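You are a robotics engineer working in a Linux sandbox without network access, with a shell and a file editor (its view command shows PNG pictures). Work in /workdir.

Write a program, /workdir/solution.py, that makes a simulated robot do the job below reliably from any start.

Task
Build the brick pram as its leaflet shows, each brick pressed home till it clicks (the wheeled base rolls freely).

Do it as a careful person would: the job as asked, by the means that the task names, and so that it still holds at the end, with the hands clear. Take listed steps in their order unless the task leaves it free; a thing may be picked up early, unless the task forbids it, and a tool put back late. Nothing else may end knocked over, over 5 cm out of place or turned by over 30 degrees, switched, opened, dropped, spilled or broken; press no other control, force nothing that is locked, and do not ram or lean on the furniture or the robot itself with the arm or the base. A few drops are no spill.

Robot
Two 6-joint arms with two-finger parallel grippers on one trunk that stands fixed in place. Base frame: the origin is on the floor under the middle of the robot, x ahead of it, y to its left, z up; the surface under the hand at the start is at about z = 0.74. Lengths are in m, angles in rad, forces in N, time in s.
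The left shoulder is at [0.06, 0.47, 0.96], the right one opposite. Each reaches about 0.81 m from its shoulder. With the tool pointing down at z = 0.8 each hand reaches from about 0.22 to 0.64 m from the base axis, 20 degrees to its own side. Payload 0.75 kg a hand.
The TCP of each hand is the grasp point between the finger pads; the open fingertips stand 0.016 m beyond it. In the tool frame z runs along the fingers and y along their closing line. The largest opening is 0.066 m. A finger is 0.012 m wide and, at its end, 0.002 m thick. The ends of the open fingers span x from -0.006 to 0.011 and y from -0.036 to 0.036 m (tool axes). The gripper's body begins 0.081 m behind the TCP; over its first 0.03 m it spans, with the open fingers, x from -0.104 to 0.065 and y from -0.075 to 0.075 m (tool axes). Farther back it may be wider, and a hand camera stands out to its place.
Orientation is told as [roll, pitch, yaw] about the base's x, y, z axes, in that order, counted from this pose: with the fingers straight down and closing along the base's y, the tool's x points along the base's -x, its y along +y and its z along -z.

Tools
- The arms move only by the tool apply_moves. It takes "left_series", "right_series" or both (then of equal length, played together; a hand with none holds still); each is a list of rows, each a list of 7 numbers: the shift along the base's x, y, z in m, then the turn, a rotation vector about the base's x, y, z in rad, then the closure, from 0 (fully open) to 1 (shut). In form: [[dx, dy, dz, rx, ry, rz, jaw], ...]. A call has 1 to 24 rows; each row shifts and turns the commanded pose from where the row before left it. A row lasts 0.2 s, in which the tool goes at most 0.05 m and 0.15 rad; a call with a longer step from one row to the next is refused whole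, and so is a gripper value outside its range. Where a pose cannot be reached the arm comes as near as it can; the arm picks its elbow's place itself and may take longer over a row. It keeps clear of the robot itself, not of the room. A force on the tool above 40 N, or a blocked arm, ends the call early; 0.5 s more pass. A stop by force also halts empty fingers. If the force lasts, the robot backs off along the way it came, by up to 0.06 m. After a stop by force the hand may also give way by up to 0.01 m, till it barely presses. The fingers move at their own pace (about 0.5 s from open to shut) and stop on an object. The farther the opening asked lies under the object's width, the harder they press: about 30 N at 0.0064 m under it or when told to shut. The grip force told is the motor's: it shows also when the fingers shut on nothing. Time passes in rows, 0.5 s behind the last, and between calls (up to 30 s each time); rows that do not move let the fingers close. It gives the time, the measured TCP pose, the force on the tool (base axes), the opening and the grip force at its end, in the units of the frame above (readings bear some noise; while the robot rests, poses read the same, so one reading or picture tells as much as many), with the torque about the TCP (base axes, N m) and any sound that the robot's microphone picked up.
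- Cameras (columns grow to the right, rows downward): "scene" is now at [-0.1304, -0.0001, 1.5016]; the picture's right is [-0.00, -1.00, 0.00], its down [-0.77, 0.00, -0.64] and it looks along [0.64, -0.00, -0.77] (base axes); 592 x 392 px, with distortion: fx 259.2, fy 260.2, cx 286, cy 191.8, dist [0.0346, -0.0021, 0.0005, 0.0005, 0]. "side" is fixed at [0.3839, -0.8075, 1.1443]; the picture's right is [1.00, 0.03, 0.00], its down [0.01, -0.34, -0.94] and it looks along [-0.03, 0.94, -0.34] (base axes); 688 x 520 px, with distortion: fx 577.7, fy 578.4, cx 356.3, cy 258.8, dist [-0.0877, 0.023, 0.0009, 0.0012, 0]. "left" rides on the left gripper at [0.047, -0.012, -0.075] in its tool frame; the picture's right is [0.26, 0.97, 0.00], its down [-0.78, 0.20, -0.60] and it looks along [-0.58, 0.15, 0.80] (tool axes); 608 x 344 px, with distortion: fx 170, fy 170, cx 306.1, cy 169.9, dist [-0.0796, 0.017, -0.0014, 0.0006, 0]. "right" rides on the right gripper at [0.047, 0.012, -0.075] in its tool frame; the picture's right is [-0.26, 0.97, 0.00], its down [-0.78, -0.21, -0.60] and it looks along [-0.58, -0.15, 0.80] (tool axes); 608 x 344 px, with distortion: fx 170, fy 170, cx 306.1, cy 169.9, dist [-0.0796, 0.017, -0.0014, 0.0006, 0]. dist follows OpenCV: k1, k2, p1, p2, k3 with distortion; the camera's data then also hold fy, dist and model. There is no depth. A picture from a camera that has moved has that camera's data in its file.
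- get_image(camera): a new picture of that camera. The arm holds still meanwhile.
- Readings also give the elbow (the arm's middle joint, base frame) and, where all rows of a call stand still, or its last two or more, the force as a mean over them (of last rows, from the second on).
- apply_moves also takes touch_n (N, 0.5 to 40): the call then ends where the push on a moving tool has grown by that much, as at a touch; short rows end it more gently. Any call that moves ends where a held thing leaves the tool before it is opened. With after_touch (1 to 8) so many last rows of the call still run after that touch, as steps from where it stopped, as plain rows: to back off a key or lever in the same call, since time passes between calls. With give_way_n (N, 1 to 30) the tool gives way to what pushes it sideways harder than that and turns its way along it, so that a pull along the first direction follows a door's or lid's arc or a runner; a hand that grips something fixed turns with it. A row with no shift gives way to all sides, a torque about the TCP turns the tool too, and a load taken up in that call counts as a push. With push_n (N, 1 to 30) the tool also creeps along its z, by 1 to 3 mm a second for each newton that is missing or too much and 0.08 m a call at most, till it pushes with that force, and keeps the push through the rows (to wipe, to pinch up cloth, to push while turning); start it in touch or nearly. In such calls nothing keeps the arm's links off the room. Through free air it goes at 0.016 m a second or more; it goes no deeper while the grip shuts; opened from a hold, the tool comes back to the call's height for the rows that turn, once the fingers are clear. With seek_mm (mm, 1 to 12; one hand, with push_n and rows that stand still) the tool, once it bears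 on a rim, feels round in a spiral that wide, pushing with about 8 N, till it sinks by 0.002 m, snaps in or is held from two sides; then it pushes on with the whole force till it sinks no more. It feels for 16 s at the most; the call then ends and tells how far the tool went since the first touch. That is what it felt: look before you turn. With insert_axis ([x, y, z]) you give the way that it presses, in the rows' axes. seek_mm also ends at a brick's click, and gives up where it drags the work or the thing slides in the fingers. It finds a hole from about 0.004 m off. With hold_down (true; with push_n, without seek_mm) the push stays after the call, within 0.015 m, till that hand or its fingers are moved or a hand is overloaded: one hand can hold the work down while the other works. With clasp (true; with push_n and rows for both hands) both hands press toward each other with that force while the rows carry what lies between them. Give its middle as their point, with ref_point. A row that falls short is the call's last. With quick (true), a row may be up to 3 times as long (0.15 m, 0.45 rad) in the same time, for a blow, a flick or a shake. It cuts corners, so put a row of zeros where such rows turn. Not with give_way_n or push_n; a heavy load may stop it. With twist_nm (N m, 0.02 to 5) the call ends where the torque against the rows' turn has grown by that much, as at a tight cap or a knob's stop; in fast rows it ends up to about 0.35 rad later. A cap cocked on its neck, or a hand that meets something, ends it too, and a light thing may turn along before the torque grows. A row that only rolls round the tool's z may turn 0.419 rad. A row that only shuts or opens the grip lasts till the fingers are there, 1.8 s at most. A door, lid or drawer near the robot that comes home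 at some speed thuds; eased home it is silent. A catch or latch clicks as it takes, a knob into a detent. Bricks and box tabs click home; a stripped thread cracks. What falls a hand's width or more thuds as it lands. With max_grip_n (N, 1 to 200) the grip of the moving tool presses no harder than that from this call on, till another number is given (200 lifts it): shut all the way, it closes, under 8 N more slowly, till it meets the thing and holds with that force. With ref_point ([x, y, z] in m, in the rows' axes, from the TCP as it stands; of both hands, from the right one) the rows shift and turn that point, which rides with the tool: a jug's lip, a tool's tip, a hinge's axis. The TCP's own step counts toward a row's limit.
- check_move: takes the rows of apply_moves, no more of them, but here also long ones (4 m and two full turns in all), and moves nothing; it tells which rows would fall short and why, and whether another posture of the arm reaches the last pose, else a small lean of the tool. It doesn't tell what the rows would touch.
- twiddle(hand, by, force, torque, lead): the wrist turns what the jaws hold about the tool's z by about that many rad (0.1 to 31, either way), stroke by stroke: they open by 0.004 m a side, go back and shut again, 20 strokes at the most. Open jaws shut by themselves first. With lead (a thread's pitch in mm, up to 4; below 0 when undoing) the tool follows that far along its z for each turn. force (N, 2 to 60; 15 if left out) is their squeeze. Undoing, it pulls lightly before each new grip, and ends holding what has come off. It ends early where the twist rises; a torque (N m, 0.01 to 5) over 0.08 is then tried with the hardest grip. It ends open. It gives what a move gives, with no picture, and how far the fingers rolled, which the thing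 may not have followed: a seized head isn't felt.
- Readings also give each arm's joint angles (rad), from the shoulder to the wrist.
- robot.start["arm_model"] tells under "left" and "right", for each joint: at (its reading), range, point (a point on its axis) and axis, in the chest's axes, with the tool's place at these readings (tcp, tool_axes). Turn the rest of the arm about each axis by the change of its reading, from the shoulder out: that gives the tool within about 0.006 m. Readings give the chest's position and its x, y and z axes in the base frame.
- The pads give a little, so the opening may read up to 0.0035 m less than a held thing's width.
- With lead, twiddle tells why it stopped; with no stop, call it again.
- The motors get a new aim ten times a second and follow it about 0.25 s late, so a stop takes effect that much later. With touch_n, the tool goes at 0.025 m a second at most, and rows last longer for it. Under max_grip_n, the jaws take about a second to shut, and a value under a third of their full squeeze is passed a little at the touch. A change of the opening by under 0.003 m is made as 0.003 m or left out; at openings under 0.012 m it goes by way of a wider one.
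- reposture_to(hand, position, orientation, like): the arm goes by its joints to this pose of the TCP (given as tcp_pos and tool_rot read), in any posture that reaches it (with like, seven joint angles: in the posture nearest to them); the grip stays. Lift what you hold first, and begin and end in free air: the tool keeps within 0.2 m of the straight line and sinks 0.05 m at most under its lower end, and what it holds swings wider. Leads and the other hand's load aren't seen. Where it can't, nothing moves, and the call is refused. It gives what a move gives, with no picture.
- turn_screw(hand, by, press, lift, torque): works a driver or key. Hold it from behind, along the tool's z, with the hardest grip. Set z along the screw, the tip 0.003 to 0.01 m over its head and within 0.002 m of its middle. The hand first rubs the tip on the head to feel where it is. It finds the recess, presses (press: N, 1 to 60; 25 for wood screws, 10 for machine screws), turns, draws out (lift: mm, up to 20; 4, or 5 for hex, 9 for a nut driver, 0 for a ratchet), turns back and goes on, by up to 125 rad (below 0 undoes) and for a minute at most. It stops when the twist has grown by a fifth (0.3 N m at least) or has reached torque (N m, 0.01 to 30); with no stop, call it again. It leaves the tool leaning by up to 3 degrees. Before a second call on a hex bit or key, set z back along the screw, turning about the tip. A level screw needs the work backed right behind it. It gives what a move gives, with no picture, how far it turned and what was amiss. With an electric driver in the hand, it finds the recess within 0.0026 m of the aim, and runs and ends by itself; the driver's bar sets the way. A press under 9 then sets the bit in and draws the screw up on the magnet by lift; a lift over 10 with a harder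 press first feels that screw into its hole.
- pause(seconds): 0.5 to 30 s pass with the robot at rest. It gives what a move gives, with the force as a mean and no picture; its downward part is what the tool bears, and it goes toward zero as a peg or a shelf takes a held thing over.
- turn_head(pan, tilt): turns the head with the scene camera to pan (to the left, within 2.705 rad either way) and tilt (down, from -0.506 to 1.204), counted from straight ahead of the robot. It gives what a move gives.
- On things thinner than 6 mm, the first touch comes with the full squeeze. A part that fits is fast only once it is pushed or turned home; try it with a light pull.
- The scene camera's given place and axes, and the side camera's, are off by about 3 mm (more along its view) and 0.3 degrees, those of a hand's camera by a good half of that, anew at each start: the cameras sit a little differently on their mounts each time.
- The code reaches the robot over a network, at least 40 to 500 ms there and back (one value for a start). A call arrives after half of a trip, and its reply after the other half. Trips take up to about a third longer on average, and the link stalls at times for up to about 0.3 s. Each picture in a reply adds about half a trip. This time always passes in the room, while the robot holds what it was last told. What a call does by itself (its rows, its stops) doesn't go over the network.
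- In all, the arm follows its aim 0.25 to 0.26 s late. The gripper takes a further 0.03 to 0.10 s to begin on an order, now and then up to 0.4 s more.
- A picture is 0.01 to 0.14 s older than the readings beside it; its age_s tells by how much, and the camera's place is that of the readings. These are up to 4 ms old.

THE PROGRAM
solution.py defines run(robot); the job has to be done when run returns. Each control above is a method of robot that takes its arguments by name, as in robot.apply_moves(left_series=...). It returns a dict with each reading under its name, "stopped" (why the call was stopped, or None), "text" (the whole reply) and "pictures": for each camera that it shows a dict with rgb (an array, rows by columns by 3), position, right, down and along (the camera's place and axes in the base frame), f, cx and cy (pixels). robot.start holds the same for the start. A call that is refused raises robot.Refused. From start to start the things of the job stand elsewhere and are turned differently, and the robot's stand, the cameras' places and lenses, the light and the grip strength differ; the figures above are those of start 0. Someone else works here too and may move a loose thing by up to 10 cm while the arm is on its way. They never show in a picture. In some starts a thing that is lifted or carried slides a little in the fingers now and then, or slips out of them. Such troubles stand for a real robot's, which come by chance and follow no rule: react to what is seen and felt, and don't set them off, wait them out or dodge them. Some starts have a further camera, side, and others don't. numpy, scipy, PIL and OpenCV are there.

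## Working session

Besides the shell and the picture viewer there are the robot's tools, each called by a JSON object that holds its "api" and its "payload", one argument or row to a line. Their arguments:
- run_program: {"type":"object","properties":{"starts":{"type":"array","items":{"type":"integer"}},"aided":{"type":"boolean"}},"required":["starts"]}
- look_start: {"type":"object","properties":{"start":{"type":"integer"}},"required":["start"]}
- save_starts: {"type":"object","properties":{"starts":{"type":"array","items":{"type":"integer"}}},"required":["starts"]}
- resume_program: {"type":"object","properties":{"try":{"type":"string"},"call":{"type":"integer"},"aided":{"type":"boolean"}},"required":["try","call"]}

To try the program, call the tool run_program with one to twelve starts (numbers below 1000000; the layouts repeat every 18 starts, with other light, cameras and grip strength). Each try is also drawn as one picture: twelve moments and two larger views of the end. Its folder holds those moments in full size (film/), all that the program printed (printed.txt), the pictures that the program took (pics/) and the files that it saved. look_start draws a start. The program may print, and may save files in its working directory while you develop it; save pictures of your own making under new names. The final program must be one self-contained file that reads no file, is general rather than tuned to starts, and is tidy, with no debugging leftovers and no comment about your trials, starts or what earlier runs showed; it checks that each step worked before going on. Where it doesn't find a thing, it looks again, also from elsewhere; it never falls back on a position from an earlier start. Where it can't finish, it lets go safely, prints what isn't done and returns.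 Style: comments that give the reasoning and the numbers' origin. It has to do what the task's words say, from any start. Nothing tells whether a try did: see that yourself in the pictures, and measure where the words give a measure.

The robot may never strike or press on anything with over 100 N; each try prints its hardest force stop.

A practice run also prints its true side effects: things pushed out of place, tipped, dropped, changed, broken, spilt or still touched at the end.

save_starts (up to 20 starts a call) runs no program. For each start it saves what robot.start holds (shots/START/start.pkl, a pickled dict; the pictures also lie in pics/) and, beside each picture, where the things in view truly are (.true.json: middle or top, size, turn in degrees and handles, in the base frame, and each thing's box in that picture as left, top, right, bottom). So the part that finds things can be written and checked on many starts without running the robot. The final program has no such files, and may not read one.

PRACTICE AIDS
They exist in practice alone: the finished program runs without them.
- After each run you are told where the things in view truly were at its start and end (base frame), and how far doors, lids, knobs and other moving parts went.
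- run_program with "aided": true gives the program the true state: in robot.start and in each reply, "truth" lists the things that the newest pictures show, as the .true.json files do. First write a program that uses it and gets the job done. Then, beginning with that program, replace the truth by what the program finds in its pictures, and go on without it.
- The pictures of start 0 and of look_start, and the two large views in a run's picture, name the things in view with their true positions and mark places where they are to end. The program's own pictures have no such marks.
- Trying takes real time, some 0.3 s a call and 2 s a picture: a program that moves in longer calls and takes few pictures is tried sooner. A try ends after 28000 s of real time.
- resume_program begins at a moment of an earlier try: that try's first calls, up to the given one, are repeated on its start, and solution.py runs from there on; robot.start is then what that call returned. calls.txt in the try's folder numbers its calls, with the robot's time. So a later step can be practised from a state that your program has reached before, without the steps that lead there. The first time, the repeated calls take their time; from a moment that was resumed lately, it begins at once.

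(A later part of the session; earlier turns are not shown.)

View /workdir/runs/035_start0/film.png

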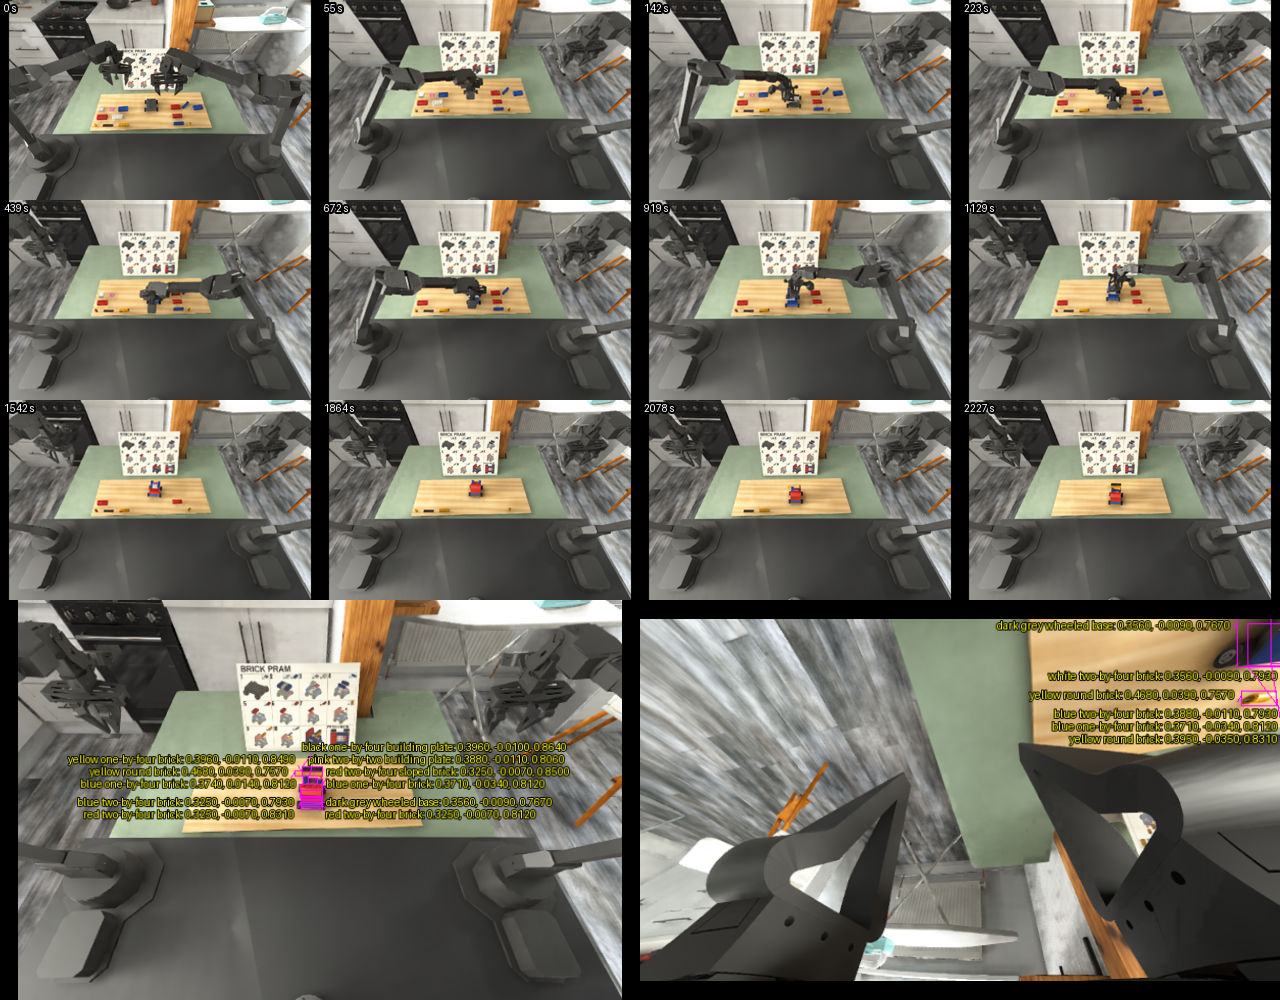

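```bash
cd /workdir; cat tmp/t.sh tmp/tr.sh; cat tmp/dev.py; sh tmp/t.sh 035s0 1400 1437 | cut -c1-200
```

```text
#!/bin/sh
# compact trace: t.sh 024s0 from to [drop]
sh tmp/tr.sh $1 $2 $3 "${4:-step}" | sed -E 's/held.*tip/tip/; s/ sup.*//; s/drift//'
#!/bin/sh
# tr.sh 021s0 from to [pattern to drop]
R=runs/$(echo $1 | sed 's/s/_start/')
awk -v a=$2 -v b=$3 '{ if (match($0,/^ +[0-9]+ (gap|pick|near)/)) c=$1; else if ($1=="==") c=$3; else if ($1=="survey") c=$2; if (c>=a && c<=b) print }' $R/trace.txt | grep -v -E "mount|${4:-zzzz}" | sed -E 's/ +/ /g' | cut -c1-190
"""dev wrapper: logging around pram.py"""
import sys,pickle,time,traceback,builtins
sys.path.insert(0,'/workdir'); sys.path.insert(0,'/workdir/tmp')
import numpy as np, pram
from pram import *
np.set_printoptions(precision=2,suppress=True,linewidth=220)
LOG=[]; TR=None; CNT=dict(move=0,pic=0,calls=0); STATE={}
def tr(*a): builtins.print(*a,file=TR,flush=True)
def f6(d): return ' '.join('%6.2f'%x for x in np.r_[d[:3]*1e3,d[3:]/DEG])
class Rob:
    def __init__(s,r): s.r=r; s.start=r.start; s.Refused=r.Refused
    def __getattr__(s,n):
        f=getattr(s.r,n)
        def g(**k):
            r=f(**k); CNT['calls']+=1
            if n=='get_image':
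                if r.get('heard') or r['text']!='taken': tr('     !!PIC',CNT['calls'],r['text'][:100])
                CNT['pic']+=1; STATE['pic']=r['pictures'][k['camera']]; STATE['truth']=r.get('truth'); STATE['cam']=k['camera']
            else:
                CNT['move']+=1
                ex=[l for l in r['text'].split('\n') if l.strip() and not l.startswith(('left_','right_','chest','head','clock','stops so far','left joints','right joints'))]
                if ex: tr('     !!',CNT['calls'],n,ex)
            STATE['clock']=r.get('clock',STATE.get('clock'))
            return r
        return g
def wrap(cls,name,pre=None,post=None):
    f=getattr(cls,name)
    def g(*a,**k):
        if pre: pre(*a,**k)
        r=f(*a,**k)
        if post: post(r,*a,**k)
        return r
    setattr(cls,name,g)
def keyof(shape):
    for k,v in SHAPES.items():
        if v is shape: return k.name
    return 'pram' if shape.patches else 'fingers'
_loc=pram.locate
def locate(view,shape,guess,sigma,*a,**k):
    T=_loc(view,shape,guess,sigma,*a,**k)
    STATE['sup_'+('pram' if keyof(shape)=='pram' else 'brick')]=sup=support(view,shape,T).mean() if shape.patches else 0
    LOG.append(('loc',dict(sup=sup,call=CNT['calls'],cam=STATE['cam'],key=keyof(shape),built=[(x.kind.name,x.pose) for x in STATE['B'].table.built],guess=guess,sigma=sigma,T=T,vpose=view.pose,screens=[(keyof(a),b,c) for a,b,c in view.screens],width=STATE.get('w'),tool=STATE.get('tool'))))
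    return T
pram.locate=locate
def prelook(h): STATE['w']=h.width; STATE['tool']=h.tool
def postlook(v,h): LOG.append(('look',dict(call=CNT['calls'],side=h.side,angles=h.angles,aim=h.aim,read=h.read_pose,lean=h.lean,bias=h.bias,mount=h.mount,width=h.width,truth=STATE['truth'])))
wrap(Hand,'look',prelook,postlook)
wrap(Hand,'register',post=lambda r,h,seen,exp,level=True,axes=0:LOG.append(('reg',dict(call=CNT['calls'],side=h.side,angles=h.angles,aim=h.aim,read=h.read_pose,lean=h.lean,bias=h.bias,level=level,T=r,phase=STATE.get('phase')))))
wrap(Hand,'_calibrate',post=lambda r,h,v:tr('   mount',h.side,f6(h.mount_errors[-1])))
def ptrim(h,miss,resp,tol): STATE['q']=h.angles
_step=Arm.step
def step(h,c):
    q=h.angles; _step(h,c); LOG.append(('step',dict(call=CNT['calls'],side=h.side,want=c,got=h.angles-q,learnt=h.learnt.copy(),J=h.jacobian))); tr('       step',' '.join('%5.1f/%5.1f'%(a*1e3,b*1e3) if a else '     .     ' for a,b in zip(c,h.angles-q)))
Arm.step=step
wrap(Hand,'sink',pre=lambda h,g,c,d:tr('       sink %.1f'%(d*1e3)))
wrap(Arm,'push',post=lambda r,h,s,f,*a,**k:tr('       push',f,'read %.1f'%h.force,'drift %.1f %.1f %.1f'%tuple((h.read_pose[:3,3]-s[:3,3])*1e3)))
wrap(Arm,'urge',post=lambda r,h,j,a:tr('       urge',j,'%.1f'%(a*1e3)))
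def psight(r,p,height,again=True):
    if again: tr('    %d pick'%CNT['calls'],f6(offset(p.goal(),p.hand.tool@p.tips)),' lean %.1f %.1f'%tuple(rotvec(p.hand.lean)[:2]/DEG),'sup %.2f'%STATE['sup_pram' if keyof(p.shape)=='pram' else 'sup_brick'])
wrap(Approach,'sight',post=psight)
wrap(Approach,'come_near',post=lambda r,p:tr('    %d near'%CNT['calls'],'entry %.1f'%(p.grip.entry*1e3),'level',p.level,' lean',rotvec(p.hand.lean)/DEG,'bias',p.hand.bias*1e3))
def truthline():
    T=STATE['truth'] or []; b=[t for t in T if 'base' in t['name']]
    return ' T '+' '.join('%d/%d'%(round(t['foot_top_z'][0]*1e3),t['tilt']) for t in T if 'base' in t['name'] or ('yellow' in t['name'] or 'black' in t['name']) and t['centre'][2]>0.81) if any('yellow' in t['name'] and t['centre'][2]>0.81 for t in T) else ''
def plook(r,f,*a,**k): LOG.append(('gap',dict(call=CNT['calls'],slot=(f.slot.kind.name,f.slot.pose),square=f.square,gap=f.gap(),clicks=f.hand.clicks,load=f.hand.load(),side=f.hand.side))); tr('    %d gap '%CNT['calls'],f6(f.gap()),'load %4.1f'%f.hand.load(),' held',f6(offset(inverse(f.grip.tool),f.hand.held)),' tip %.1f %.1f'%tuple(rotvec(f.pram_pose[:3,:3])[:2]/DEG),truthline(),'sup %.2f %.2f'%(STATE['sup_brick'],STATE['sup_pram']))
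wrap(Fitting,'look',post=plook); wrap(Fitting,'come_near',post=plook)
for _n in ('line_up','slide','lift','press'): wrap(Fitting,_n,post=lambda r,f,_n=_n:tr('   ',_n,'->',r))
wrap(Fitting,'touch',post=lambda r,f:r or tr('    touch tipped'))
wrap(Review,'find_brick',post=lambda r,f:tr('   %d find_brick'%CNT['calls'],None if r is None else f6(offset(np.eye(4),r))))
wrap(Fitting,'run',pre=lambda f:STATE.update(phase='fit')); wrap(Pickup,'run',pre=lambda f:STATE.update(phase='pick'))
def pplan(B,plan):
    T=plan.goal@plan.grip.tool
    tr('== call %d real %.0fs: %s %s -> %s tilt %d camside %s stretch %d'%(CNT['calls'],time.time()-STATE['t0'],plan.hand.side,getattr(plan.item,'kind',BASE).name,plan.slot and plan.slot.pose[:3,3]*1e3,round(plan.grip.tilt/DEG),T[:2,0].round(1),plan.hand.stretch(T)*1e3))
wrap(Builder,'carry_out',pre=pplan)
def psurvey(r,B):
    t=B.table; pickle.dump((LOG,),open('log.pkl','wb'))
    pickle.dump(dict(built=[(i,j) for i,l in enumerate(LEAFLET) for j,x in enumerate(l) if x in t.built],pram_pose=t.pram_pose,doubt=[(i,j) for i,l in enumerate(LEAFLET) for j,x in enumerate(l) if x is t.doubtful],hands=[{k:getattr(h,k) for k in('lean','bias','aim','mount','mount_errors','learnt','closure','board_colour')} for h in B.hands]),open('state_%d.pkl'%CNT['calls'],'wb'))
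    if STATE['truth']:
        import tsurvey; tr('  survey',CNT['calls'],tsurvey.check(t,STATE['truth']))
    else: tr('  survey',CNT['calls'],len(t.items),'/',len(t.missing()),t.pram_pose[:2,3]*1e3)
wrap(Builder,'survey',post=psurvey)
def run(robot,stop_after=99,max_setbacks=None,resume=None,tilts=None,doubt=None):
    global TR
    TR=open('trace.txt','w'); STATE['t0']=time.time(); STATE['truth']=None
    if max_setbacks: pram.MOST_SETBACKS=max_setbacks
    def pr(*a):
        tr('>>',*a)
        if not str(a[0]).startswith('Fitted'): builtins.print(CNT['calls'],*a)
    pram.print=pr
    B=STATE['B']=Builder(Rob(robot))
    if tilts:
        rnd=np.random.default_rng(int(abs(robot.start['left_tcp_pos'][0])*1e4))
        def retilt(p):
            t=list(pram.TILTS); x=rnd.choice(tilts)*DEG; t.sort(key=lambda a:abs(a-x)); pram.TILTS[:]=t
        wrap(Planner,'next_plan',pre=retilt)
    if resume=='auto':
        import glob; resume=None; c=robot.start.get('clock',0); best=0.8
        for f in glob.glob('/workdir/runs/*/state_*.pkl') if c>1 else []:
            n=int(f.split('_')[-1][:-4]); R=f.rsplit('/',1)[0]
            try: l=[l for l in open(R+'/calls.txt') if l.split()[0]==str(n)][0]
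            except Exception: continue
            if abs(float(l.split()[1])-c)<best: best=abs(float(l.split()[1])-c); resume=f
        builtins.print('resume',resume and resume[13:])
    if resume:
        S=pickle.load(open(resume,'rb')); CNT['calls']=int(resume.split('_')[-1][:-4])
        for i,j in S['built']: B.table.fill(LEAFLET[i][j])
        B.table.pram_pose=S['pram_pose']
        for i,j in doubt or S.get('doubt',[]): B.table.doubtful=LEAFLET[i][j]
        for h,d in zip(B.hands,S['hands']): h.__dict__.update(d)
    class Done(Exception): pass
    def chk(b):
        if len(b.table.built)>=stop_after: raise Done
    wrap(Builder,'survey',pre=chk)
    try: B.run()
    except Done: pass
    except Exception: tr(traceback.format_exc()); builtins.print(traceback.format_exc()[-250:])
    finally:
        pickle.dump((LOG,),open('log.pkl','wb')); builtins.print('built',len(B.table.built),CNT,'%.0fs'%(time.time()-STATE['t0']))

def hover(robot):
    """hover over every item and keep what inspect would get"""
    global TR
    TR=open('trace.txt','w'); STATE['t0']=time.time(); STATE['truth']=None
    B=STATE['B']=Builder(Rob(robot)); B.robot.turn_head(pan=0.0,tilt=0.98); B.survey(); out=[]; truth0=STATE['truth']; scene=STATE['pic']
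    t=B.table; rnd=np.random.default_rng(int(abs(robot.start['left_tcp_pos'][0])*1e4))
    for item in list(t.items):
        slots=[s for s in t.missing() if s.kind==item.kind]
        keep=t.pram_pose; plan=None
        P=[Plan(B.planner._cost(h,item.kind,g._replace(tool=same@g.tool),item.pose,item.pose),h,item,g._replace(tool=same@g.tool),item.pose,slots[0]) for h in B.hands for g in slot_grips(slots[0]) for same in symmetries(item.kind)]
        P=[p._replace(cost=p.cost+rnd.random()*0.12) for p in P if p.cost is not None]
        plan=B.planner._first_sound(P)
        if plan is None: builtins.print('no plan',item.kind.name); continue
        pk=Pickup(t,plan); h=plan.hand
        near=pk.goal(pk.grip.entry+0.03)@inverse(pk.tips)
        try:
            if not h.parked: h.rise(0.04)
            h.travel(moved(near,Z*0.03),near); v=h.look()
        except Setback as e: builtins.print(e); continue
        out.append(dict(pic=STATE['pic'],vpose=v.pose,tool=h.tool,width=h.width,board_colour=h.board_colour,kind=item.kind.name,pose=item.pose,board=t.board,level=pk.level,truth=STATE['truth'],truth0=truth0,tilt=plan.grip.tilt,side=h.side))
    pickle.dump((scene,out),open('hover.pkl','wb'))
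 1403 gap 4.29 -2.14 11.16 -0.67 -0.48 0.42 load -23.0 tip 0.0 0.1 T 749/0 829/2
 lift -> True
 1405 gap 0.93 -1.41 8.48 -0.53 0.21 2.18 load 1.0 tip 0.0 -0.0 T 749/0 827/1
 line_up -> True
 sink 6.0
 urge 1 3.0
 urge 1 3.0
 urge 1 3.0
 1410 gap 0.45 -1.76 5.48 -0.88 0.22 2.22 load 2.6 tip 0.0 -0.0 T 749/0 824/1
 urge 0 6.1
 1412 gap 0.47 -1.69 5.50 -0.88 0.39 2.05 load 2.4 tip 0.0 -0.1 T 749/0 824/1
 urge 0 5.1
 1414 gap 0.43 -1.38 5.39 -0.85 0.34 1.92 load 2.0 tip -0.0 0.1 T 749/0 824/1
 urge 0 5.1
 1416 gap 0.01 0.33 2.17 -1.08 0.53 2.11 load -0.4 tip -0.0 -0.0 T 749/0 820/1
 slide -> True
 push 3.0 read 10.1  1.1 -0.2 -0.9
 1418 gap 0.04 0.27 1.39 -1.25 0.45 2.25 load -0.5 tip -0.1 0.1 T 749/0 819/2
 push 5.5 read 9.9  2.7 -0.4 -0.8
 1420 gap 0.04 0.27 1.36 -1.02 0.26 2.13 load 1.9 tip -0.0 0.1 T 749/0 819/1
 push 8.0 read 17.0  3.9 -0.6 -1.3
 1422 gap 0.10 0.30 1.35 -0.87 -0.47 1.96 load 4.3 tip 0.1 1.2 T 749/1 819/1
 press -> True
 !! 1423 apply_moves ['heard: click, pop']
 survey 1429 3/4 worst 3mm 3deg pram -3 4 1deg
== call 1429 real 161s: right wheeled base -> [ 40. -24. 38.4] tilt 28 camside [0. 0.9] stretch 532
 1432 near entry 0.0 level True lean [-1.671 -2.833 0.062] bias [-7.831 5.494 -3.475]
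 1433 find_brick 0.16 0.02 1.63 0.19 0.35 -0.00
 survey 1437 3/3 worst 3mm 3deg pram -8 0 -1deg
== call 1437 real 179s: left yellow round -> [40. 24. 38.4] tilt 35 camside [-0.1 -0.8] stretch 537
```

```bash
cd /workdir; sh tmp/t.sh 035s0 1455 1615 "step|urge" | cut -c1-200
```

```text
 1460 gap 1.92 2.25 7.75 0.53 0.32 0.29 load -0.1 tip -0.0 -0.0 T 749/0 826/1 819/2
 1462 gap 0.80 2.58 7.06 0.83 0.11 -0.62 load -10.0 tip -0.0 -0.0 T 749/0 825/0 819/2
 line_up -> True
 sink 4.5
 1465 gap 0.15 1.59 5.96 -1.57 0.48 -0.34 load 2.8 tip 0.1 0.4 T 749/0 824/0 819/3
 1467 gap -0.18 -0.26 5.47 -4.68 1.27 -0.51 load 1.3 tip 0.0 0.2 T 749/0 824/0 819/2
 slide -> True
 push 3.0 read 9.4  0.5 -0.1 -0.1
 1469 gap -0.14 -0.59 5.40 -5.22 1.03 -0.45 load 2.0 tip 0.1 0.4 T 749/0 824/0 819/2
 push 5.5 read 10.2  1.3 -0.5 -0.1
 1471 gap -0.16 -0.50 5.37 -5.12 0.92 -0.11 load 4.4 tip 0.0 0.5 T 749/0 824/0 819/3
 push 8.0 read 12.4  1.4 -0.5 -0.2
 1473 gap -0.21 -0.57 5.39 -5.24 0.83 -0.02 load 6.5 tip 0.1 0.6 T 749/0 823/1 819/3
 press -> False
 1475 gap 2.84 -1.16 7.83 -5.08 0.84 -0.00 load -19.5 tip 0.1 0.2 T 749/0 826/0 819/2
 lift -> True
 1481 gap 2.19 2.37 8.59 0.98 -0.39 2.18 load -10.1 tip -0.0 0.0 T 749/0 826/6 819/2
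 1487 gap 0.83 2.35 6.13 1.12 0.04 2.18 load -1.4 tip 0.0 -0.0 T 749/0 824/6 819/2
 1492 gap 1.06 1.59 8.92 1.07 0.10 2.14 load -9.9 tip 0.0 0.0 T 749/0 826/6 819/2
 line_up -> True
 sink 6.4
 1496 gap 0.98 0.93 5.97 1.28 0.21 1.99 load 2.4 tip -0.1 0.0 T 749/0 823/6 819/2
 1498 gap 0.83 -1.06 5.71 1.15 0.03 1.98 load 2.2 tip -0.0 -0.1 T 749/0 823/6 819/2
 1500 gap 0.76 -1.14 5.52 0.98 0.10 2.06 load 2.1 tip -0.0 -0.0 T 749/0 823/6 819/2
 slide -> True
 push 3.0 read 6.3  0.1 -0.2 -0.1
 1502 gap 0.81 -1.37 5.68 1.17 0.10 1.98 load 2.4 tip -0.1 -0.0 T 749/0 823/6 819/2
 push 5.5 read 9.2  1.2 -0.3 -0.5
 1504 gap 0.78 -1.71 5.64 1.00 -0.48 2.22 load 4.5 tip -0.1 0.5 T 749/1 823/6 819/3
 push 8.0 read 1.3  -2.1 2.0 -14.1
 1506 gap -2.75 1.33 -8.26 2.76 0.79 1.83 load -1.9 tip -0.1 0.5 T 749/0 809/7 819/2
 press -> True
 survey 1513 2/2 worst 2mm 3deg pram -6 2 0deg
== call 1513 real 404s: left yellow 1x4 -> [40. 0. 57.6] tilt 20 camside [-0. -0.9] stretch 538
 1515 near entry 12.6 level True lean [ 2.768 -1.628 -0.034] bias [-11.339 -1.267 -5.081]
 1518 pick 0.21 -0.97 22.23 -0.56 -0.52 -0.37 lean 2.6 -0.8
 1521 pick -0.47 -0.85 0.73 -0.46 -0.15 -0.02 lean 2.6 -0.8
 1526 gap -1.20 -1.48 41.74 0.18 -0.22 -1.04 load 0.5 tip -0.0 0.0 T 749/0 819/2 881/1
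 1528 gap -0.85 1.34 16.42 -0.16 0.37 -0.19 load -1.2 tip 0.0 -0.0 T 749/0 819/2 855/1
 1530 gap -1.86 1.12 8.05 0.69 0.46 -0.20 load -0.2 tip -0.0 -0.0 T 749/0 819/2 846/1
 1532 gap -0.29 -0.55 13.90 0.32 0.01 -0.21 load -16.9 tip 0.0 0.0 T 749/0 819/2 853/0
 1538 gap 1.35 0.45 8.52 0.39 0.07 0.48 load -9.7 tip 0.0 -0.0 T 749/0 819/2 847/1
 1541 gap 0.97 1.69 8.61 0.91 0.51 0.19 load -9.4 tip -0.0 -0.0 T 749/0 819/2 847/1
 1547 gap 0.38 0.93 8.24 0.56 0.58 0.20 load -9.8 tip -0.0 -0.0 T 749/0 819/2 846/1
 1550 gap 0.94 1.02 8.69 0.67 0.55 0.16 load -9.6 tip -0.0 -0.0 T 749/0 819/2 847/1
 line_up -> True
 sink 6.2
 1552 gap -0.04 1.49 4.74 0.52 0.73 0.43 load 2.5 tip 0.2 0.1 T 749/0 819/1 843/1
 !! 1553 apply_moves ['heard: click, pop']
 1554 gap -0.07 0.11 4.52 0.44 0.92 0.13 load 2.1 tip 0.2 -0.0 T 749/0 819/2 843/1
 !! 1555 apply_moves ['heard: click']
 1556 gap -0.01 -0.79 3.60 0.53 1.09 -0.05 load 1.5 tip 0.2 -0.1 T 749/0 819/1 842/1
 slide -> True
 push 3.0 read 5.6  -0.7 0.7 -2.0
 1558 gap -0.13 -0.15 1.33 0.95 1.29 -0.44 load 1.8 tip 0.2 -0.1 T 749/0 819/1 839/1
 !! 1559 apply_moves ['heard: click']
 push 5.5 read 8.9  0.6 0.3 -3.5
 1560 gap -0.10 -0.28 0.24 0.65 0.45 -0.03 load 4.3 tip 0.2 0.5 T 749/0 819/1 838/1
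 press -> True
 survey 1567 1/1 worst 1mm 3deg pram -2 4 1deg
== call 1567 real 548s: left black 1x4 plate -> [40. 0. 76.8] tilt 20 camside [-0. -0.9] stretch 535
 1569 near entry 4.6 level True lean [ 2.941 -1.147 -0.047] bias [-5.803 0.121 -4.939]
 1572 pick 1.26 0.63 13.06 -0.90 -0.73 -0.23 lean 2.6 1.3
 1575 pick -0.34 0.30 -0.66 0.41 -0.05 -0.50 lean 2.6 1.3
 1580 gap 4.49 3.81 20.54 -0.16 -3.30 -0.18 load 0.1 tip -0.0 0.0 T 749/0 819/0 839/1 879/0
 1582 gap 1.06 0.66 17.59 -0.07 -0.26 -0.08 load 0.6 tip -0.0 -0.0 T 749/0 819/0 839/1 876/3
 1584 gap 0.63 0.92 9.05 -0.03 0.29 0.17 load 2.0 tip -0.0 -0.0 T 749/0 819/0 839/1 867/3
 line_up -> True
 sink 6.5
 1588 gap 0.39 0.59 3.84 -0.03 0.08 0.03 load 2.2 tip 0.2 0.1 T 749/0 819/0 839/0 861/3
 !! 1589 apply_moves ['heard: pop']
 1590 gap 0.21 1.05 0.72 -0.38 -0.54 -0.23 load 1.5 tip 0.1 0.2 T 749/0 819/0 836/3 858/3
 1592 gap 0.27 1.08 0.65 -0.16 -0.10 -0.26 load 1.6 tip 0.2 0.3 T 749/0 819/0 836/3 858/3
 1594 gap 1.19 1.50 -0.01 -1.85 -1.56 -0.33 load 1.7 tip 1.6 1.5 T 748/3 819/3 836/4 858/3
 1596 gap 1.37 1.74 0.03 -1.96 -0.88 -0.44 load 1.8 tip 2.3 1.1 T 749/2 820/2 836/4 859/3
 slide -> False
 1600 gap 0.75 1.24 1.49 -0.17 3.27 2.78 load -16.1 tip -0.3 -3.9 T 748/6 826/5 843/4 865/3
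 1601 gap 1.41 1.47 0.94 -0.25 4.40 2.71 load -16.1 tip -0.1 -5.0 T 748/6 826/5 843/4 865/3
 1604 gap 1.85 1.44 1.41 -0.70 7.18 3.35 load -15.7 tip -0.3 -8.0 T 747/9 829/8 847/4 869/3
 lift -> False
 sink 8.7
 1607 gap 0.36 1.27 1.24 0.09 1.04 0.75 load 2.1 tip 0.2 0.4 T 749/0 819/1 837/4 859/3
 push 3.0 read 5.5  -0.7 0.3 -2.5
 1609 gap 0.46 1.53 0.07 -0.30 -3.04 0.99 load 2.4 tip 0.2 3.1 T 748/4 818/4 834/5 857/3
 press -> True
>> The pram is built.
```

```bash
cd /workdir; cat src/g_plan.py; sed -n 1,279p src/b_shapes.py
```

```text
# ---------------------------------------------------------------------------------------------
# Grips and plans
# ---------------------------------------------------------------------------------------------

# tool: the tool's pose in the thing's frame.  entry: how far the fingertips reach under its top.
Grip = namedtuple("Grip", "tool width opening entry tilt")
Plan = namedtuple("Plan", "cost hand item grip goal slot")

# The hand leans about its closing line, with its camera on the high side.  That brings the wrist
# nearer to the shoulder and lets the camera look down on the studs.
TILTS = np.array([20, 28, 12, 35, 3, -8]) * DEG
LONGEST_STRETCH = 0.583     # shoulder to wrist; the arm is straight at 0.606
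PRAM_MARGIN = 0.07          # from the board's front edge to the pram's middle


def make_grip(middle, closing, up, tilt, width, top, lowest):
    """The grip whose pads are on the vertical through middle, with the fingertips' low corner
    at the height lowest.  All in the thing's frame; heights run along up."""
    outward = np.cross(closing, -up)
    R = np.array([outward, closing, -up]).T @ turn(Y * tilt)
    corner = TIP_HALF_WIDTH * abs(np.sin(tilt))
    tip = middle + up * (lowest + corner - middle @ up)
    tip += outward * min(top - lowest, 10 * MM) / 2 * np.tan(tilt)
    return Grip(pose(R, tip - R @ TIP), width, min(FULL_OPENING, width + 12 * MM), top - lowest,
                tilt)


def slot_grips(slot):
    """The grips with which a brick can go into its slot."""
    kind, closing = slot.kind, slot.pose[:3, :3].T @ slot.closing
    # Pads that close along y let the pram tip about them, so they stay inside its axles.
    x = slot.pose[0, 3]
    inward = (np.clip(x, -26 * MM, 26 * MM) - x) * slot.closing[1]
    # The fingertips must end above the studs beneath, or at least above the bricks beneath.
    lowest = 1.8 * MM if kind.height == PLATE else STUD_HEIGHT + 2.5 * MM
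    return [make_grip(slot.pose[0, :3] * inward, side * closing, Z, tilt,
                      2 * np.abs(closing) @ half_size(kind), kind.height, lowest)
            for side in (1, -1) for tilt in TILTS]


def top_presses(slot):
    """The ways to set the shut fingers on a brick in its slot, in the pram's frame."""
    top, presses = slot.pose[2, 3] + slot.kind.height, []
    for side, tilt in itertools.product((1, -1), TILTS):
        # The fingertips' low corner bears, and it does so inside the axles if it can.
        middle = slot.pose[:3, 3] + np.cross(Z, side * slot.closing) * TIP_HALF_WIDTH * np.sign(tilt)
        middle[0] -= np.sign(slot.pose[0, 3]) * 2 * MM
        presses.append(make_grip(middle, side * slot.closing, Z, tilt, 0, top, top))
    return presses


def resting_axis(kind, T):
    """Which way is up in the frame of a brick that lies at T."""
    up = T[2, :3]
    if kind.form == "round" and abs(up[2]) < 0.7:
        return unit(up * (1, 1, 0))
    return np.sign(up) * (np.abs(up) == np.abs(up).max())


def loose_grips(kind, T, tilts):
    """The grips on the middle of a brick, however it lies."""
    half, up = half_size(kind), resting_axis(kind, T)
    middle, reach = Z * half[2], np.abs(up) @ half
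    axes = [(axis, 2 * axis @ half) for axis in ((Y,) if kind.form == "slope" else (X, Y))]
    if kind.form == "round":
        axes = [(same[:3, 0], 2 * ROUND_RADIUS) for same in symmetries(kind)[:6]]
        if not up[2]:
            axes, reach = [(np.cross(up, Z), 2 * ROUND_RADIUS)], ROUND_RADIUS
    lowest = middle @ up + max(-4.5 * MM, 1.8 * MM - reach)
    return [make_grip(middle, side * axis, up, tilt, width, middle @ up + reach, lowest)
            for axis, width in axes if abs(axis @ up) < 0.1 for side in (1, -1) for tilt in tilts]


def pram_grips(built):
    """The grips across the highest part that is as wide as the pram."""
    tops = [(slot.pose[2, 3] + BRICK, slot.pose[0, 3]) for slot in built
            if slot.kind.across == 2 and slot.kind.along == 4]
    top, x = max(tops + [(0, 0)], key=lambda at: (round(at[0] / MM), -abs(at[1])))
    return [make_grip(X * max(x, -26 * MM), side * Y, Z, tilt * DEG, 2 * half_size(BASE)[1], top,
                      top - 10 * MM) for side in (1, -1) for tilt in (20, 10, 30, 0, 36, 42)]


class Planner:
    def __init__(self, table, hands):
        self.table, self.hands = table, hands
        self.failures = []      # (hand, kind, grip) of plans that did not work out

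    def is_clear(self, grip, T, ignore=None, margin=3 * MM):
        """Whether the open gripper gets down to a thing at T without touching anything else."""
        points = apply(T @ grip.tool, gripper_points(grip.opening))
        points = np.vstack([points + Z * height for height in (0, 12 * MM)])
        if points[:, 2].min() < TABLE_Z or \
                ((points[:, 0] < REACH_NEAR) & (points[:, 2] < PLATFORM_Z)).any():
            return False
        things = [(item.shape, item.pose) for item in self.table.items if item is not ignore]
        if ignore is not self.table.pram:
            things.append((self.table.pram, self.table.pram_pose))
        for shape, at in things:
            near = points[(np.linalg.norm(points - at[:3, 3], axis=1) < 0.11)
                          & (points[:, 2] < apply(at, shape.corners())[:, 2].max() + 0.01)]
            if len(near) and shape.distance(apply(inverse(at), near)).min() < margin:
                return False
        return True

    def is_free(self, shape, T, ignore, margin):
        """Whether the shape can stand at T, on the board and apart from everything else."""
        corners = apply(T, shape.corners())
        outline = cv2.convexHull(np.float32(corners[:, :2]))[:, 0]
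        if min(self.table.inside_board(corner) for corner in outline) < 12 * MM:
            return False
        others = [apply(item.pose, item.shape.corners())
                  for item in self.table.items if item is not ignore]
        if ignore is not self.table.pram:
            others.append(apply(self.table.pram_pose, self.table.pram.corners()))
        for other in others:
            theirs = cv2.convexHull(np.float32(other[:, :2]))[:, 0]
            for polygon, points in ((outline, theirs), (theirs, outline)):
                if any(cv2.pointPolygonTest(polygon, point.tolist(), True) > -margin
                       for point in points):
                    return False
        return True

    def _cost(self, hand, kind, grip, start, goal, slim=False):
        """Lower is better; None if the arm is too short.  The camera should see a slim brick's
        side, which it does with the hand leaning by 12 degrees or less."""
        stretches = [hand.stretch(moved(T @ grip.tool, Z * 0.015)) for T in (start, goal)]
        if max(stretches) > LONGEST_STRETCH:
            return None
        repeats = sum(1 + 2 * np.allclose(grip.tool, old.tool, atol=0.01)
                      for who, what, old in self.failures if who is hand and what == kind)
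        return (5 * max(0, stretches[0] - 0.55) + 10 * max(0, stretches[1] - 0.54)
                + 0.4 * abs(abs(grip.tilt) - TILTS[0]) + 0.3 * (grip.tilt < 0) + 0.05 * repeats
                + 0.25 * (slim and grip.tilt > 13 * DEG)
                + 0.3 * np.linalg.norm(goal[:3, 3] - start[:3, 3])
                + 0.005 * (3 - np.trace(start[:3, :3].T @ goal[:3, :3])))

    @staticmethod
    def _has_room(hand, T):
        """Whether the hand can be at T and above it, with roll to spare for corrections."""
        solutions = [hand.kinematics.solve(hand.as_read(moved(T, Z * z))) for z in (0, 0.05)]
        return all(angles is not None and abs(angles[5]) < 2.75 for angles in solutions)

    def _first_sound(self, plans, start=None):
        """The cheapest of the plans that passes the slower checks.  start: the thing's pose, if
        it is not the item's."""
        for plan in sorted((plan for plan in plans if plan.cost is not None),
                           key=lambda plan: plan.cost):
            at = plan.item.pose if start is None else start
            if (self.is_clear(plan.grip, at, plan.item)
                    and (plan.slot or self.is_clear(plan.grip, plan.goal, plan.item))
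                    and all(self._has_room(plan.hand, T @ plan.grip.tool)
                            for T in (at, plan.goal))):
                return plan
        return None

    def direct(self, slots, items, start=None):
        """A plan to take one of the upright items straight to one of the slots."""
        plans = []
        for slot, item in itertools.product(slots, items):
            at = item.pose if start is None else start
            for hand, grip, same in itertools.product(self.hands, slot_grips(slot),
                                                      symmetries(slot.kind)):
                grip = grip._replace(tool=same @ grip.tool)
                goal = self.table.pram_pose @ slot.pose @ inverse(same)
                plans.append(Plan(self._cost(hand, item.kind, grip, at, goal, slot.slim), hand,
                                  item, grip, goal, slot))
        return self._first_sound(plans, start)

    def free_spots(self, item, near):
        """The free places on the board for an item, the nearest first."""
        (x0, y0), (x1, y1) = self.table.board.min(0), self.table.board.max(0)
        spots = [np.array([x, y, BOARD_Z]) for x in np.arange(x0 + 0.045, x1 - 0.04, 0.04)
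                 for y in np.arange(y0 + 0.045, y1 - 0.04, 0.04)]
        spots.sort(key=lambda spot: np.linalg.norm(spot - near[:3, 3]))
        return (spot for spot in spots if self.is_free(item.shape, pose(p=spot), item, 0.025))

    @staticmethod
    def set_on(item, R, spot):
        """The pose of an item that is turned by R, with its middle over a spot that it touches."""
        T = pose(R, spot - R[:, 2] * item.kind.height / 2)
        return moved(T, Z * (spot[2] - apply(T, item.shape.corners())[:, 2].min()))

    def shift(self, item, helps):
        """A plan to put a brick that is hemmed in, turned badly or out of reach elsewhere, at a
        pose that helps."""
        grips = loose_grips(item.kind, item.pose, TILTS)
        level = turn(np.cross(item.pose[:3, :3] @ resting_axis(item.kind, item.pose), Z))
        for spot in self.free_spots(item, item.pose):
            plans = []
            for yaw in np.arange(-135, 181, 45) * DEG:
                goal = self.set_on(item, turn(Z * yaw) @ level @ item.pose[:3, :3], spot)
                if self.is_free(item.shape, goal, item, 0.02) and helps(goal):
                    plans += [Plan(self._cost(hand, item.kind, grip, item.pose, goal), hand, item,
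                                   grip, goal, None) for hand in self.hands for grip in grips]
            plan = self._first_sound(plans)
            if plan:
                return plan
        return None

    def stand_up(self, item, start):
        """A plan to give a fallen brick a quarter turn toward upright: the hand takes it leaning
        one way and puts it down leaning the other way.  The gripper's body allows 40 degrees each
        way; the brick drops the rest by itself."""
        grips = [grip for grip in loose_grips(item.kind, start, np.array([40, -40]) * DEG)
                 if (start[:3, :3] @ turn(grip.tool[:3, 1] * -2 * grip.tilt))[2, 2]
                 > start[2, 2] + 0.5 and self.is_clear(grip, start, item)]
        for spot in itertools.islice(self.free_spots(item, start), 12 if grips else 0):
            plans = []
            for grip, hand, yaw in itertools.product(grips, self.hands, range(-150, 181, 30)):
                R = turn(Z * yaw * DEG) @ start[:3, :3] @ turn(grip.tool[:3, 1] * -2 * grip.tilt)
                goal = self.set_on(item, R, spot)
                if self.is_free(item.shape, goal, item, 0.02):
                    plans.append(Plan(self._cost(hand, item.kind, grip, start, goal), hand, item,
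                                      grip, goal, None))
            plan = self._first_sound(plans, start)
            if plan:
                return plan
        return None

    def pram_move(self, gain):
        """A plan to bring the pram to where both arms reach it best.  None if it stands safely
        and would not come nearer by gain."""
        table = self.table

        def farthest(T):
            return max(np.linalg.norm((T[:3, 3] - hand.kinematics.points[SHOULDER])[:2])
                       for hand in self.hands)

        front = max(table.board[:, 0].min() + PRAM_MARGIN, 0.33)   # hands stay off the platform
        goals = sorted((pose(p=(front + x, y, BOARD_Z + DECK_HEIGHT))
                        for x in np.arange(0, 0.16, 0.015) for y in np.arange(-0.15, 0.16, 0.015)),
                       key=farthest)
        T = table.pram_pose
        wheels = [apply(T, WHEEL_AT * (i, j, 1)) for i in (-1, 1) for j in (-1.3, 1.3)]
        safe = min(map(table.inside_board, wheels)) > 12 * MM and T[0, 0] > np.cos(20 * DEG)
        for goal in goals:
            if safe and farthest(T) < max(0.56, farthest(goal) + gain):
                return None
            if self.is_free(table.pram, goal, table.pram, 0.03):
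                plan = self._first_sound(
                    [Plan(self._cost(hand, BASE, grip, T, goal), hand, table.pram, grip, goal, None)
                     for hand in self.hands for grip in pram_grips(table.built)], T)
                if plan:
                    return plan
        return None

    def review(self, slot):
        """A plan to press from above on the brick in a slot."""
        T = self.table.pram_pose
        return self._first_sound([Plan(self._cost(hand, BASE, grip, T, T, slot.slim), hand,
                                       self.table.pram, grip, T, slot)
                                  for hand in self.hands for grip in top_presses(slot)], T)

    def next_plan(self):
        """What to do next, or None if the next brick isn't seen or can't be had."""
        table = self.table
        if table.doubtful and table.rider is None:
            return self.review(table.doubtful) or self.pram_move(0.01)
        slots = next(filter(None, ([slot for slot in line if slot not in table.built]
                                   for line in LEAFLET)))
        items = [item for item in table.items if item.kind == slots[0].kind]
        if table.doubtful:
            slots = [table.doubtful]
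            items = [Item(slots[0].kind, table.pram_pose @ table.rider, True, riding=True)]
        # Once it carries bricks, the pram is moved only if it has got well out of place.
        plan = None if table.doubtful else self.pram_move(0.07 if table.built else 0.02)
        plan = plan or self.direct(slots, [item for item in items if item.upright()])
        for item in items:
            if item.upright():
                plan = plan or self.shift(item, lambda T: self.direct(slots, [item], T))
            else:
                plan = plan or self.stand_up(item, item.pose) \
                    or self.shift(item, lambda T: self.stand_up(item, T))
        return plan or (self.pram_move(0.01) if items else None)


# ---------------------------------------------------------------------------------------------
# The bricks and the leaflet.  All sizes were measured on the set, in close pictures.
# A brick's frame lies in the middle of its underside, x across it and y along it.  The pram's
# frame lies in the middle of the base's deck, x from the hood to the handle.
# ---------------------------------------------------------------------------------------------

PITCH, BRICK, PLATE = 16 * MM, 19.2 * MM, 6.4 * MM
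SEAM = 0.26 * MM                        # a brick's side stands this far inside the stud grid
STUD_RADIUS, STUD_BORE, STUD_HEIGHT = 4.69 * MM, 2.56 * MM, 4.13 * MM
ROUND_RADIUS, SLOPE_LIP = 7.62 * MM, 6.2 * MM
DECK_HEIGHT, DECK_THICKNESS = 32 * MM, 9.96 * MM
WHEEL_AT = np.array([32.9, 33.9, -17.9]) * MM       # middle of a wheel's inner face
WHEEL_RADIUS, WHEEL_WIDTH = 13.7 * MM, 12.2 * MM

Kind = namedtuple("Kind", "name colour across along height form")
BASE = Kind("wheeled base", "dark", 6, 4, DECK_THICKNESS, "base")
WHITE_2X4 = Kind("white 2x4", "white", 2, 4, BRICK, "box")
BLUE_2X4 = Kind("blue 2x4", "blue", 2, 4, BRICK, "box")
PINK_PLATE = Kind("pink 2x2 plate", "pink", 2, 2, PLATE, "box")
WHITE_2X2 = Kind("white 2x2", "white", 2, 2, BRICK, "box")
BLUE_1X4 = Kind("blue 1x4", "blue", 1, 4, BRICK, "box")
RED_2X4 = Kind("red 2x4", "red", 2, 4, BRICK, "box")
RED_SLOPE = Kind("red slope", "red", 2, 4, BRICK, "slope")
YELLOW_ROUND = Kind("yellow round", "yellow", 1, 1, BRICK, "round")
YELLOW_1X4 = Kind("yellow 1x4", "yellow", 1, 4, BRICK, "box")
BLACK_PLATE = Kind("black 1x4 plate", "dark", 1, 4, PLATE, "box")


class Slot:
    """A brick's place on the pram.

    row, column: of its middle, in studs from the hood's right corner; layer: bricks under it.
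    closing: the pram's axis along which the fingers close, so that they miss the neighbours.
    berth: the side (x, y) to keep to on the way down, away from those neighbours.
    studs: how many enter it, if not all that could.
    """

    def __init__(self, step, kind, row, column, layer, yaw, closing, berth=(0, 0), studs=None):
        self.step, self.kind, self.closing, self.berth = step, kind, closing, np.array(berth)
        self.studs = studs or kind.across * kind.along
        self.pose = pose(turn(Z * yaw * DEG),
                         ((row - 2.5) * PITCH, (column - 1.5) * PITCH, layer * BRICK))
        self.extent = np.abs(self.pose[:2, :2]) @ (kind.across, kind.along)     # in studs
        # A brick that is one stud wide between the fingers shows little of how it leans there.
        self.slim = self.extent @ (1 - closing[:2]) < 1.5
        # A push beyond the rear axle tips the pram, unless the studs have entered the brick.
        self.overhangs = self.pose[0, 3] > WHEEL_AT[0]

    def __str__(self):
        return f"{self.kind.name} of step {self.step}"


# The leaflet; its step 1 is the bare base.  Within a step the order is such that no brick goes
# down between two others, and the slots of one line may be filled in either order.  The handle
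# stands outside the axle: fingers that close along x keep the pram from tipping under it.
LEAFLET = [
    [Slot(2, WHITE_2X4, 2.5, 1.5, 0, 0, X)],
    [Slot(2, BLUE_2X4, 0.5, 1.5, 0, 0, Y, (-1, 0)), Slot(2, BLUE_2X4, 4.5, 1.5, 0, 0, Y, (1, 0))],
    [Slot(3, PINK_PLATE, 4.5, 1.5, 1, 0, Y)],
    [Slot(3, WHITE_2X2, 2.5, 1.5, 1, 0, Y, (-1, 0))],
    [Slot(4, BLUE_1X4, 3.5, 0, 1, 90, X, (0, -1)), Slot(4, BLUE_1X4, 3.5, 3, 1, 90, X, (0, 1))],
    [Slot(5, RED_2X4, 0.5, 1.5, 1, 0, Y, (-1, 0))],
    [Slot(6, RED_2X4, 0.5, 1.5, 2, 0, Y)],
    [Slot(7, RED_SLOPE, 0.5, 1.5, 3, 180, Y)],
    [Slot(8, YELLOW_ROUND, 5, 0, 2, 0, X), Slot(8, YELLOW_ROUND, 5, 3, 2, 0, X)],
    [Slot(9, YELLOW_1X4, 5, 1.5, 3, 0, X, studs=2)],
    [Slot(10, BLACK_PLATE, 5, 1.5, 4, 0, X)],
]

LINE, STUD_RIM, STUD_HOLE, CURVE = range(4)         # sorts of edge


def half_size(kind):
    if kind.form == "round":
        return np.array([ROUND_RADIUS, ROUND_RADIUS, kind.height / 2])
    return np.array([kind.across * PITCH / 2 - SEAM, kind.along * PITCH / 2 - SEAM,
                     kind.height / 2])


class Shape:
    """Bricks as prisms and cylinders: their edges, what they hide and the room they take."""

    def __init__(self, parts=()):
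        self.lines = []         # (end, end)
        self.prisms = []        # the planes of each, pointing outward
        self.cylinders = []     # (foot, axis, radius, length, is a stud)
        self.patches = []       # (colour, corners) of each convex piece
        studs = [stud for kind, T in parts for stud in self._add(kind, T)]
        if studs:
            feet, axes = np.array(studs).transpose(1, 0, 2)
            bare = self.distance(feet + axes * STUD_HEIGHT / 2) > 0
            self.cylinders += [(foot, axis, STUD_RADIUS, STUD_HEIGHT, True)
                               for foot, axis in zip(feet[bare], axes[bare])]

    def _add(self, kind, T):
        """Adds a part's body and gives its studs."""
        a, b, _ = half_size(kind)
        h = kind.height
        if kind.form == "base":
            for side in itertools.product((-1, 1), (-1, 1), (1,)):
                self._add_cylinder(kind.colour, apply(T, WHEEL_AT * side), T[:3, 1] * side[1],
                                   WHEEL_RADIUS, WHEEL_WIDTH)
            T = T @ pose(p=-Z * h)
        if kind.form == "round":
            self._add_cylinder(kind.colour, T[:3, 3], T[:3, 2], a, h)
        else:
            top = [(a, SLOPE_LIP), (0, h)] if kind.form == "slope" else [(a, h)]
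            profile = [(-a, 0), (a, 0), *top, (-a, h)]
            near, far = (apply(T, np.array([(x, y, z) for x, z in profile])) for y in (-b, b))
            for i in range(len(profile)):
                self.lines += [(near[i - 1], near[i]), (far[i - 1], far[i]), (near[i], far[i])]
            corners = np.vstack([near, far])
            self.prisms.append(np.unique(ConvexHull(corners).equations.round(7), axis=0))
            self.patches.append((kind.colour, corners))
        rows = np.arange(1 if kind.form == "slope" else kind.across) - (kind.across - 1) / 2
        columns = np.arange(kind.along) - (kind.along - 1) / 2
        return [(apply(T, np.array([i * PITCH, j * PITCH, h])), T[:3, 2])
                for i in rows for j in columns]

    def _add_cylinder(self, colour, foot, axis, radius, length):
        self.cylinders.append((foot, axis, radius, length, False))
        u = unit(np.cross(axis, X + 2 * Y + 3 * Z))
        angles = np.arange(12)[:, None] * 30 * DEG
        rim = foot + radius * (np.cos(angles) * u + np.sin(angles) * np.cross(axis, u))
        self.patches.append((colour, np.vstack([rim, rim + axis * length])))

    def _cylinder_arrays(self):
        return [np.array([c[i] for c in self.cylinders]) for i in range(4)]

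    def corners(self):
        return np.vstack([corners for _, corners in self.patches])

    def distance(self, points):
        """How far each point is outside the shape at least; below 0 inside."""
        gaps = [(points @ planes[:, :3].T + planes[:, 3]).max(1) for planes in self.prisms]
        if self.cylinders:
            foot, axis, radius, length = self._cylinder_arrays()
            arm = points[:, None] - foot
            along = (arm * axis).sum(2)
            across = np.sqrt(np.maximum((arm * arm).sum(2) - along ** 2, 0))
            gaps.append(np.maximum(across - radius, np.maximum(-along, along - length)).min(1))
        return np.min(gaps, axis=0)

    def hides(self, eye, points, margin=0.0):
        """Which points the shape covers, grown by margin.  It counts as a hair smaller, to spare
        its own edges."""
        hair, start = 0.05 * MM - margin, 0.3 * MM
        ray = eye - points
        ray /= np.linalg.norm(ray, axis=1)[:, None]
        hidden = np.zeros(len(points), bool)
        for planes in self.prisms:
            slope = ray @ planes[:, :3].T + 1e-9
            t = -(points @ planes[:, :3].T + planes[:, 3] + hair) / slope
            enter = np.maximum(np.where(slope < 0, t, -1).max(1), start)
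            hidden |= np.where(slope > 0, t, 1).min(1) > enter
        if self.cylinders:
            foot, axis, radius, length = self._cylinder_arrays()
            arm = points[:, None] - foot
            along, slope = (arm * axis).sum(2), ray @ axis.T + 1e-9
            a = 1 - slope ** 2 + 1e-8
            b = np.einsum("nkj,nj->nk", arm, ray) - along * slope
            c = (arm * arm).sum(2) - along ** 2 - (radius - hair - 0.05 * MM) ** 2
            root = np.sqrt(np.maximum(b * b - a * c, 0))
            ends = np.sort([(hair - along) / slope, (length - hair - along) / slope], axis=0)
            enter = np.maximum(np.maximum((-b - root) / a, ends[0]), start)
            hidden |= (np.minimum((-b + root) / a, ends[1]) > enter).any(1)
        return hidden

    def edges(self, eye, spacing):
        """Points on the edges seen from eye: place, tangent, number of their stretch, sort."""
        pieces = []

        def add(points, tangents, sort, per_stretch):
            n = len(points)
            first = pieces[-1][2][-1] + 1 if pieces else 0
            stretch = first + np.arange(n) * max(1, round(n / per_stretch)) // n
            pieces.append((points, np.broadcast_to(tangents, (n, 3)), stretch, np.full(n, sort)))

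        def add_line(a, b, sort):
            n = max(1, int(np.linalg.norm(b - a) / spacing) - 1)
            add(a + (b - a) * np.arange(1, n + 1)[:, None] / (n + 1), unit(b - a), sort, 6)

        def add_ring(middle, u, v, radius, sort, per_stretch):
            n = max(10, int(2 * np.pi * radius / spacing))
            angles = (np.arange(n)[:, None] + 0.5) * 2 * np.pi / n
            cos, sin = np.cos(angles), np.sin(angles)
            add(middle + radius * (cos * u + sin * v), cos * v - sin * u, sort, per_stretch)

        for a, b in self.lines:
            add_line(a, b, LINE)
        for foot, axis, radius, length, is_stud in self.cylinders:
            sideways = eye - foot - axis * (axis @ (eye - foot))
            u, ratio = unit(sideways), radius / np.linalg.norm(sideways)
            v, top = np.cross(axis, u), foot + axis * length
            if is_stud:
                add_ring(top, u, v, radius, STUD_RIM, 99)
                add_ring(top, u, v, STUD_BORE, STUD_HOLE, 99)
                continue
            add_ring(foot, u, v, radius, CURVE, 4)
            add_ring(top, u, v, radius, CURVE, 4)
            for side in (-1, 1) if ratio < 1 else ():
                flank = radius * (u * ratio + side * v * np.sqrt(1 - ratio ** 2))
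                add_line(foot + flank, top + flank, CURVE)
        points, tangents, stretches, sorts = map(np.concatenate, zip(*pieces))
        seen = ~self.hides(eye, points)
        return points[seen], tangents[seen], stretches[seen], sorts[seen]


SHAPES = {slot.kind: Shape([(slot.kind, np.eye(4))]) for line in LEAFLET for slot in line}


def pram_shape(slots):
    return Shape([(BASE, np.eye(4))] + [(slot.kind, slot.pose) for slot in slots])


def symmetries(kind):
    """The turns about its z after which a brick looks the same (a round one: some of them)."""
    count = {"slope": 1, "round": 12}.get(kind.form, 4 if kind.across == kind.along else 2)
    return [pose(turn(Z * 2 * np.pi * i / count)) for i in range(count)]


def rests(kind):
    """The ways a brick can lie, the upright one first, with its middle over the origin."""
    turns = [0 * X, -90 * Y, 180 * X]
    if kind.form != "round" and kind.along > kind.across:
        turns += [90 * X, -90 * X] if kind.form == "slope" else [90 * X]
    poses = []
    for vector in turns:
        R = turn(vector * DEG)
        on_studs = STUD_HEIGHT if R[2, 2] < -0.5 else 0
        height = np.abs(R[2]) @ half_size(kind) + on_studs
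        poses.append(pose(R, Z * height - R[:, 2] * kind.height / 2))
    return poses


# ---------------------------------------------------------------------------------------------
# The gripper, in the tool's frame.  The task gives the body's size; the fingers were measured
# in the hand cameras' pictures at several openings.
# ---------------------------------------------------------------------------------------------

FULL_OPENING = 66 * MM
TIP = np.array([3.5, 0, 15.7]) * MM     # midway between the fingertips
TIP_HALF_WIDTH, TIP_THICKNESS = 4.8 * MM, 2.2 * MM
TOOL_DOWN = np.diag([-1.0, 1.0, -1.0])  # the tool's axes at roll = pitch = yaw = 0


def finger_section(opening, side, height):
    """The corners of a finger, which is a wedge, at a height over its tip: the camera's side
    inside and outside, then the far side inside and outside."""
    inner, outer = opening / 2 + 0.1 * height, opening / 2 + TIP_THICKNESS + 0.42 * height
    near, far = TIP[0] + TIP_HALF_WIDTH + 0.2 * height, TIP[0] - TIP_HALF_WIDTH - 0.36 * height
    return np.array([(x, side * y, TIP[2] - height) for x in (near, far) for y in (inner, outer)])


def finger_knuckle(opening, side):
    """The corners of the bulge at the finger's root, next to the camera."""
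    return np.array([(x * MM, side * (opening / 2 + y * MM), z * MM) for y in (3.5, 27)
                     for x, z in ((19, -40), (28, -44), (33, -52), (33, -64), (-28, -58))])


def finger_outline(opening):
    """The three edges of each fingertip that stand out against the table."""
    shape = Shape()
    for side in (-1, 1):
        tip, up = finger_section(opening, side, 0), finger_section(opening, side, 27 * MM)
        shape.lines += [(tip[0], tip[2]), (tip[1], up[1]), (tip[2], up[2])]
    return shape


def gripper_points(opening):
    points = []
    for side, height in itertools.product((-1, 1), (0, 3, 6, 10, 15, 21, 28, 36, 46, 58, 72)):
        corners = finger_section(opening, side, height * MM)
        points += [corners[:2] + t * (corners[2:] - corners[:2]) for t in (0, 0.25, 0.5, 0.75, 1)]
    for xs, z in (((-45, -20, 0, 20, 45, 65), -81), ((-104, -85, -65), -109)):
        points.append(np.array([(x, y, z) for x in xs for y in range(-75, 76, 25)]) * MM)
    return np.vstack(points)
```

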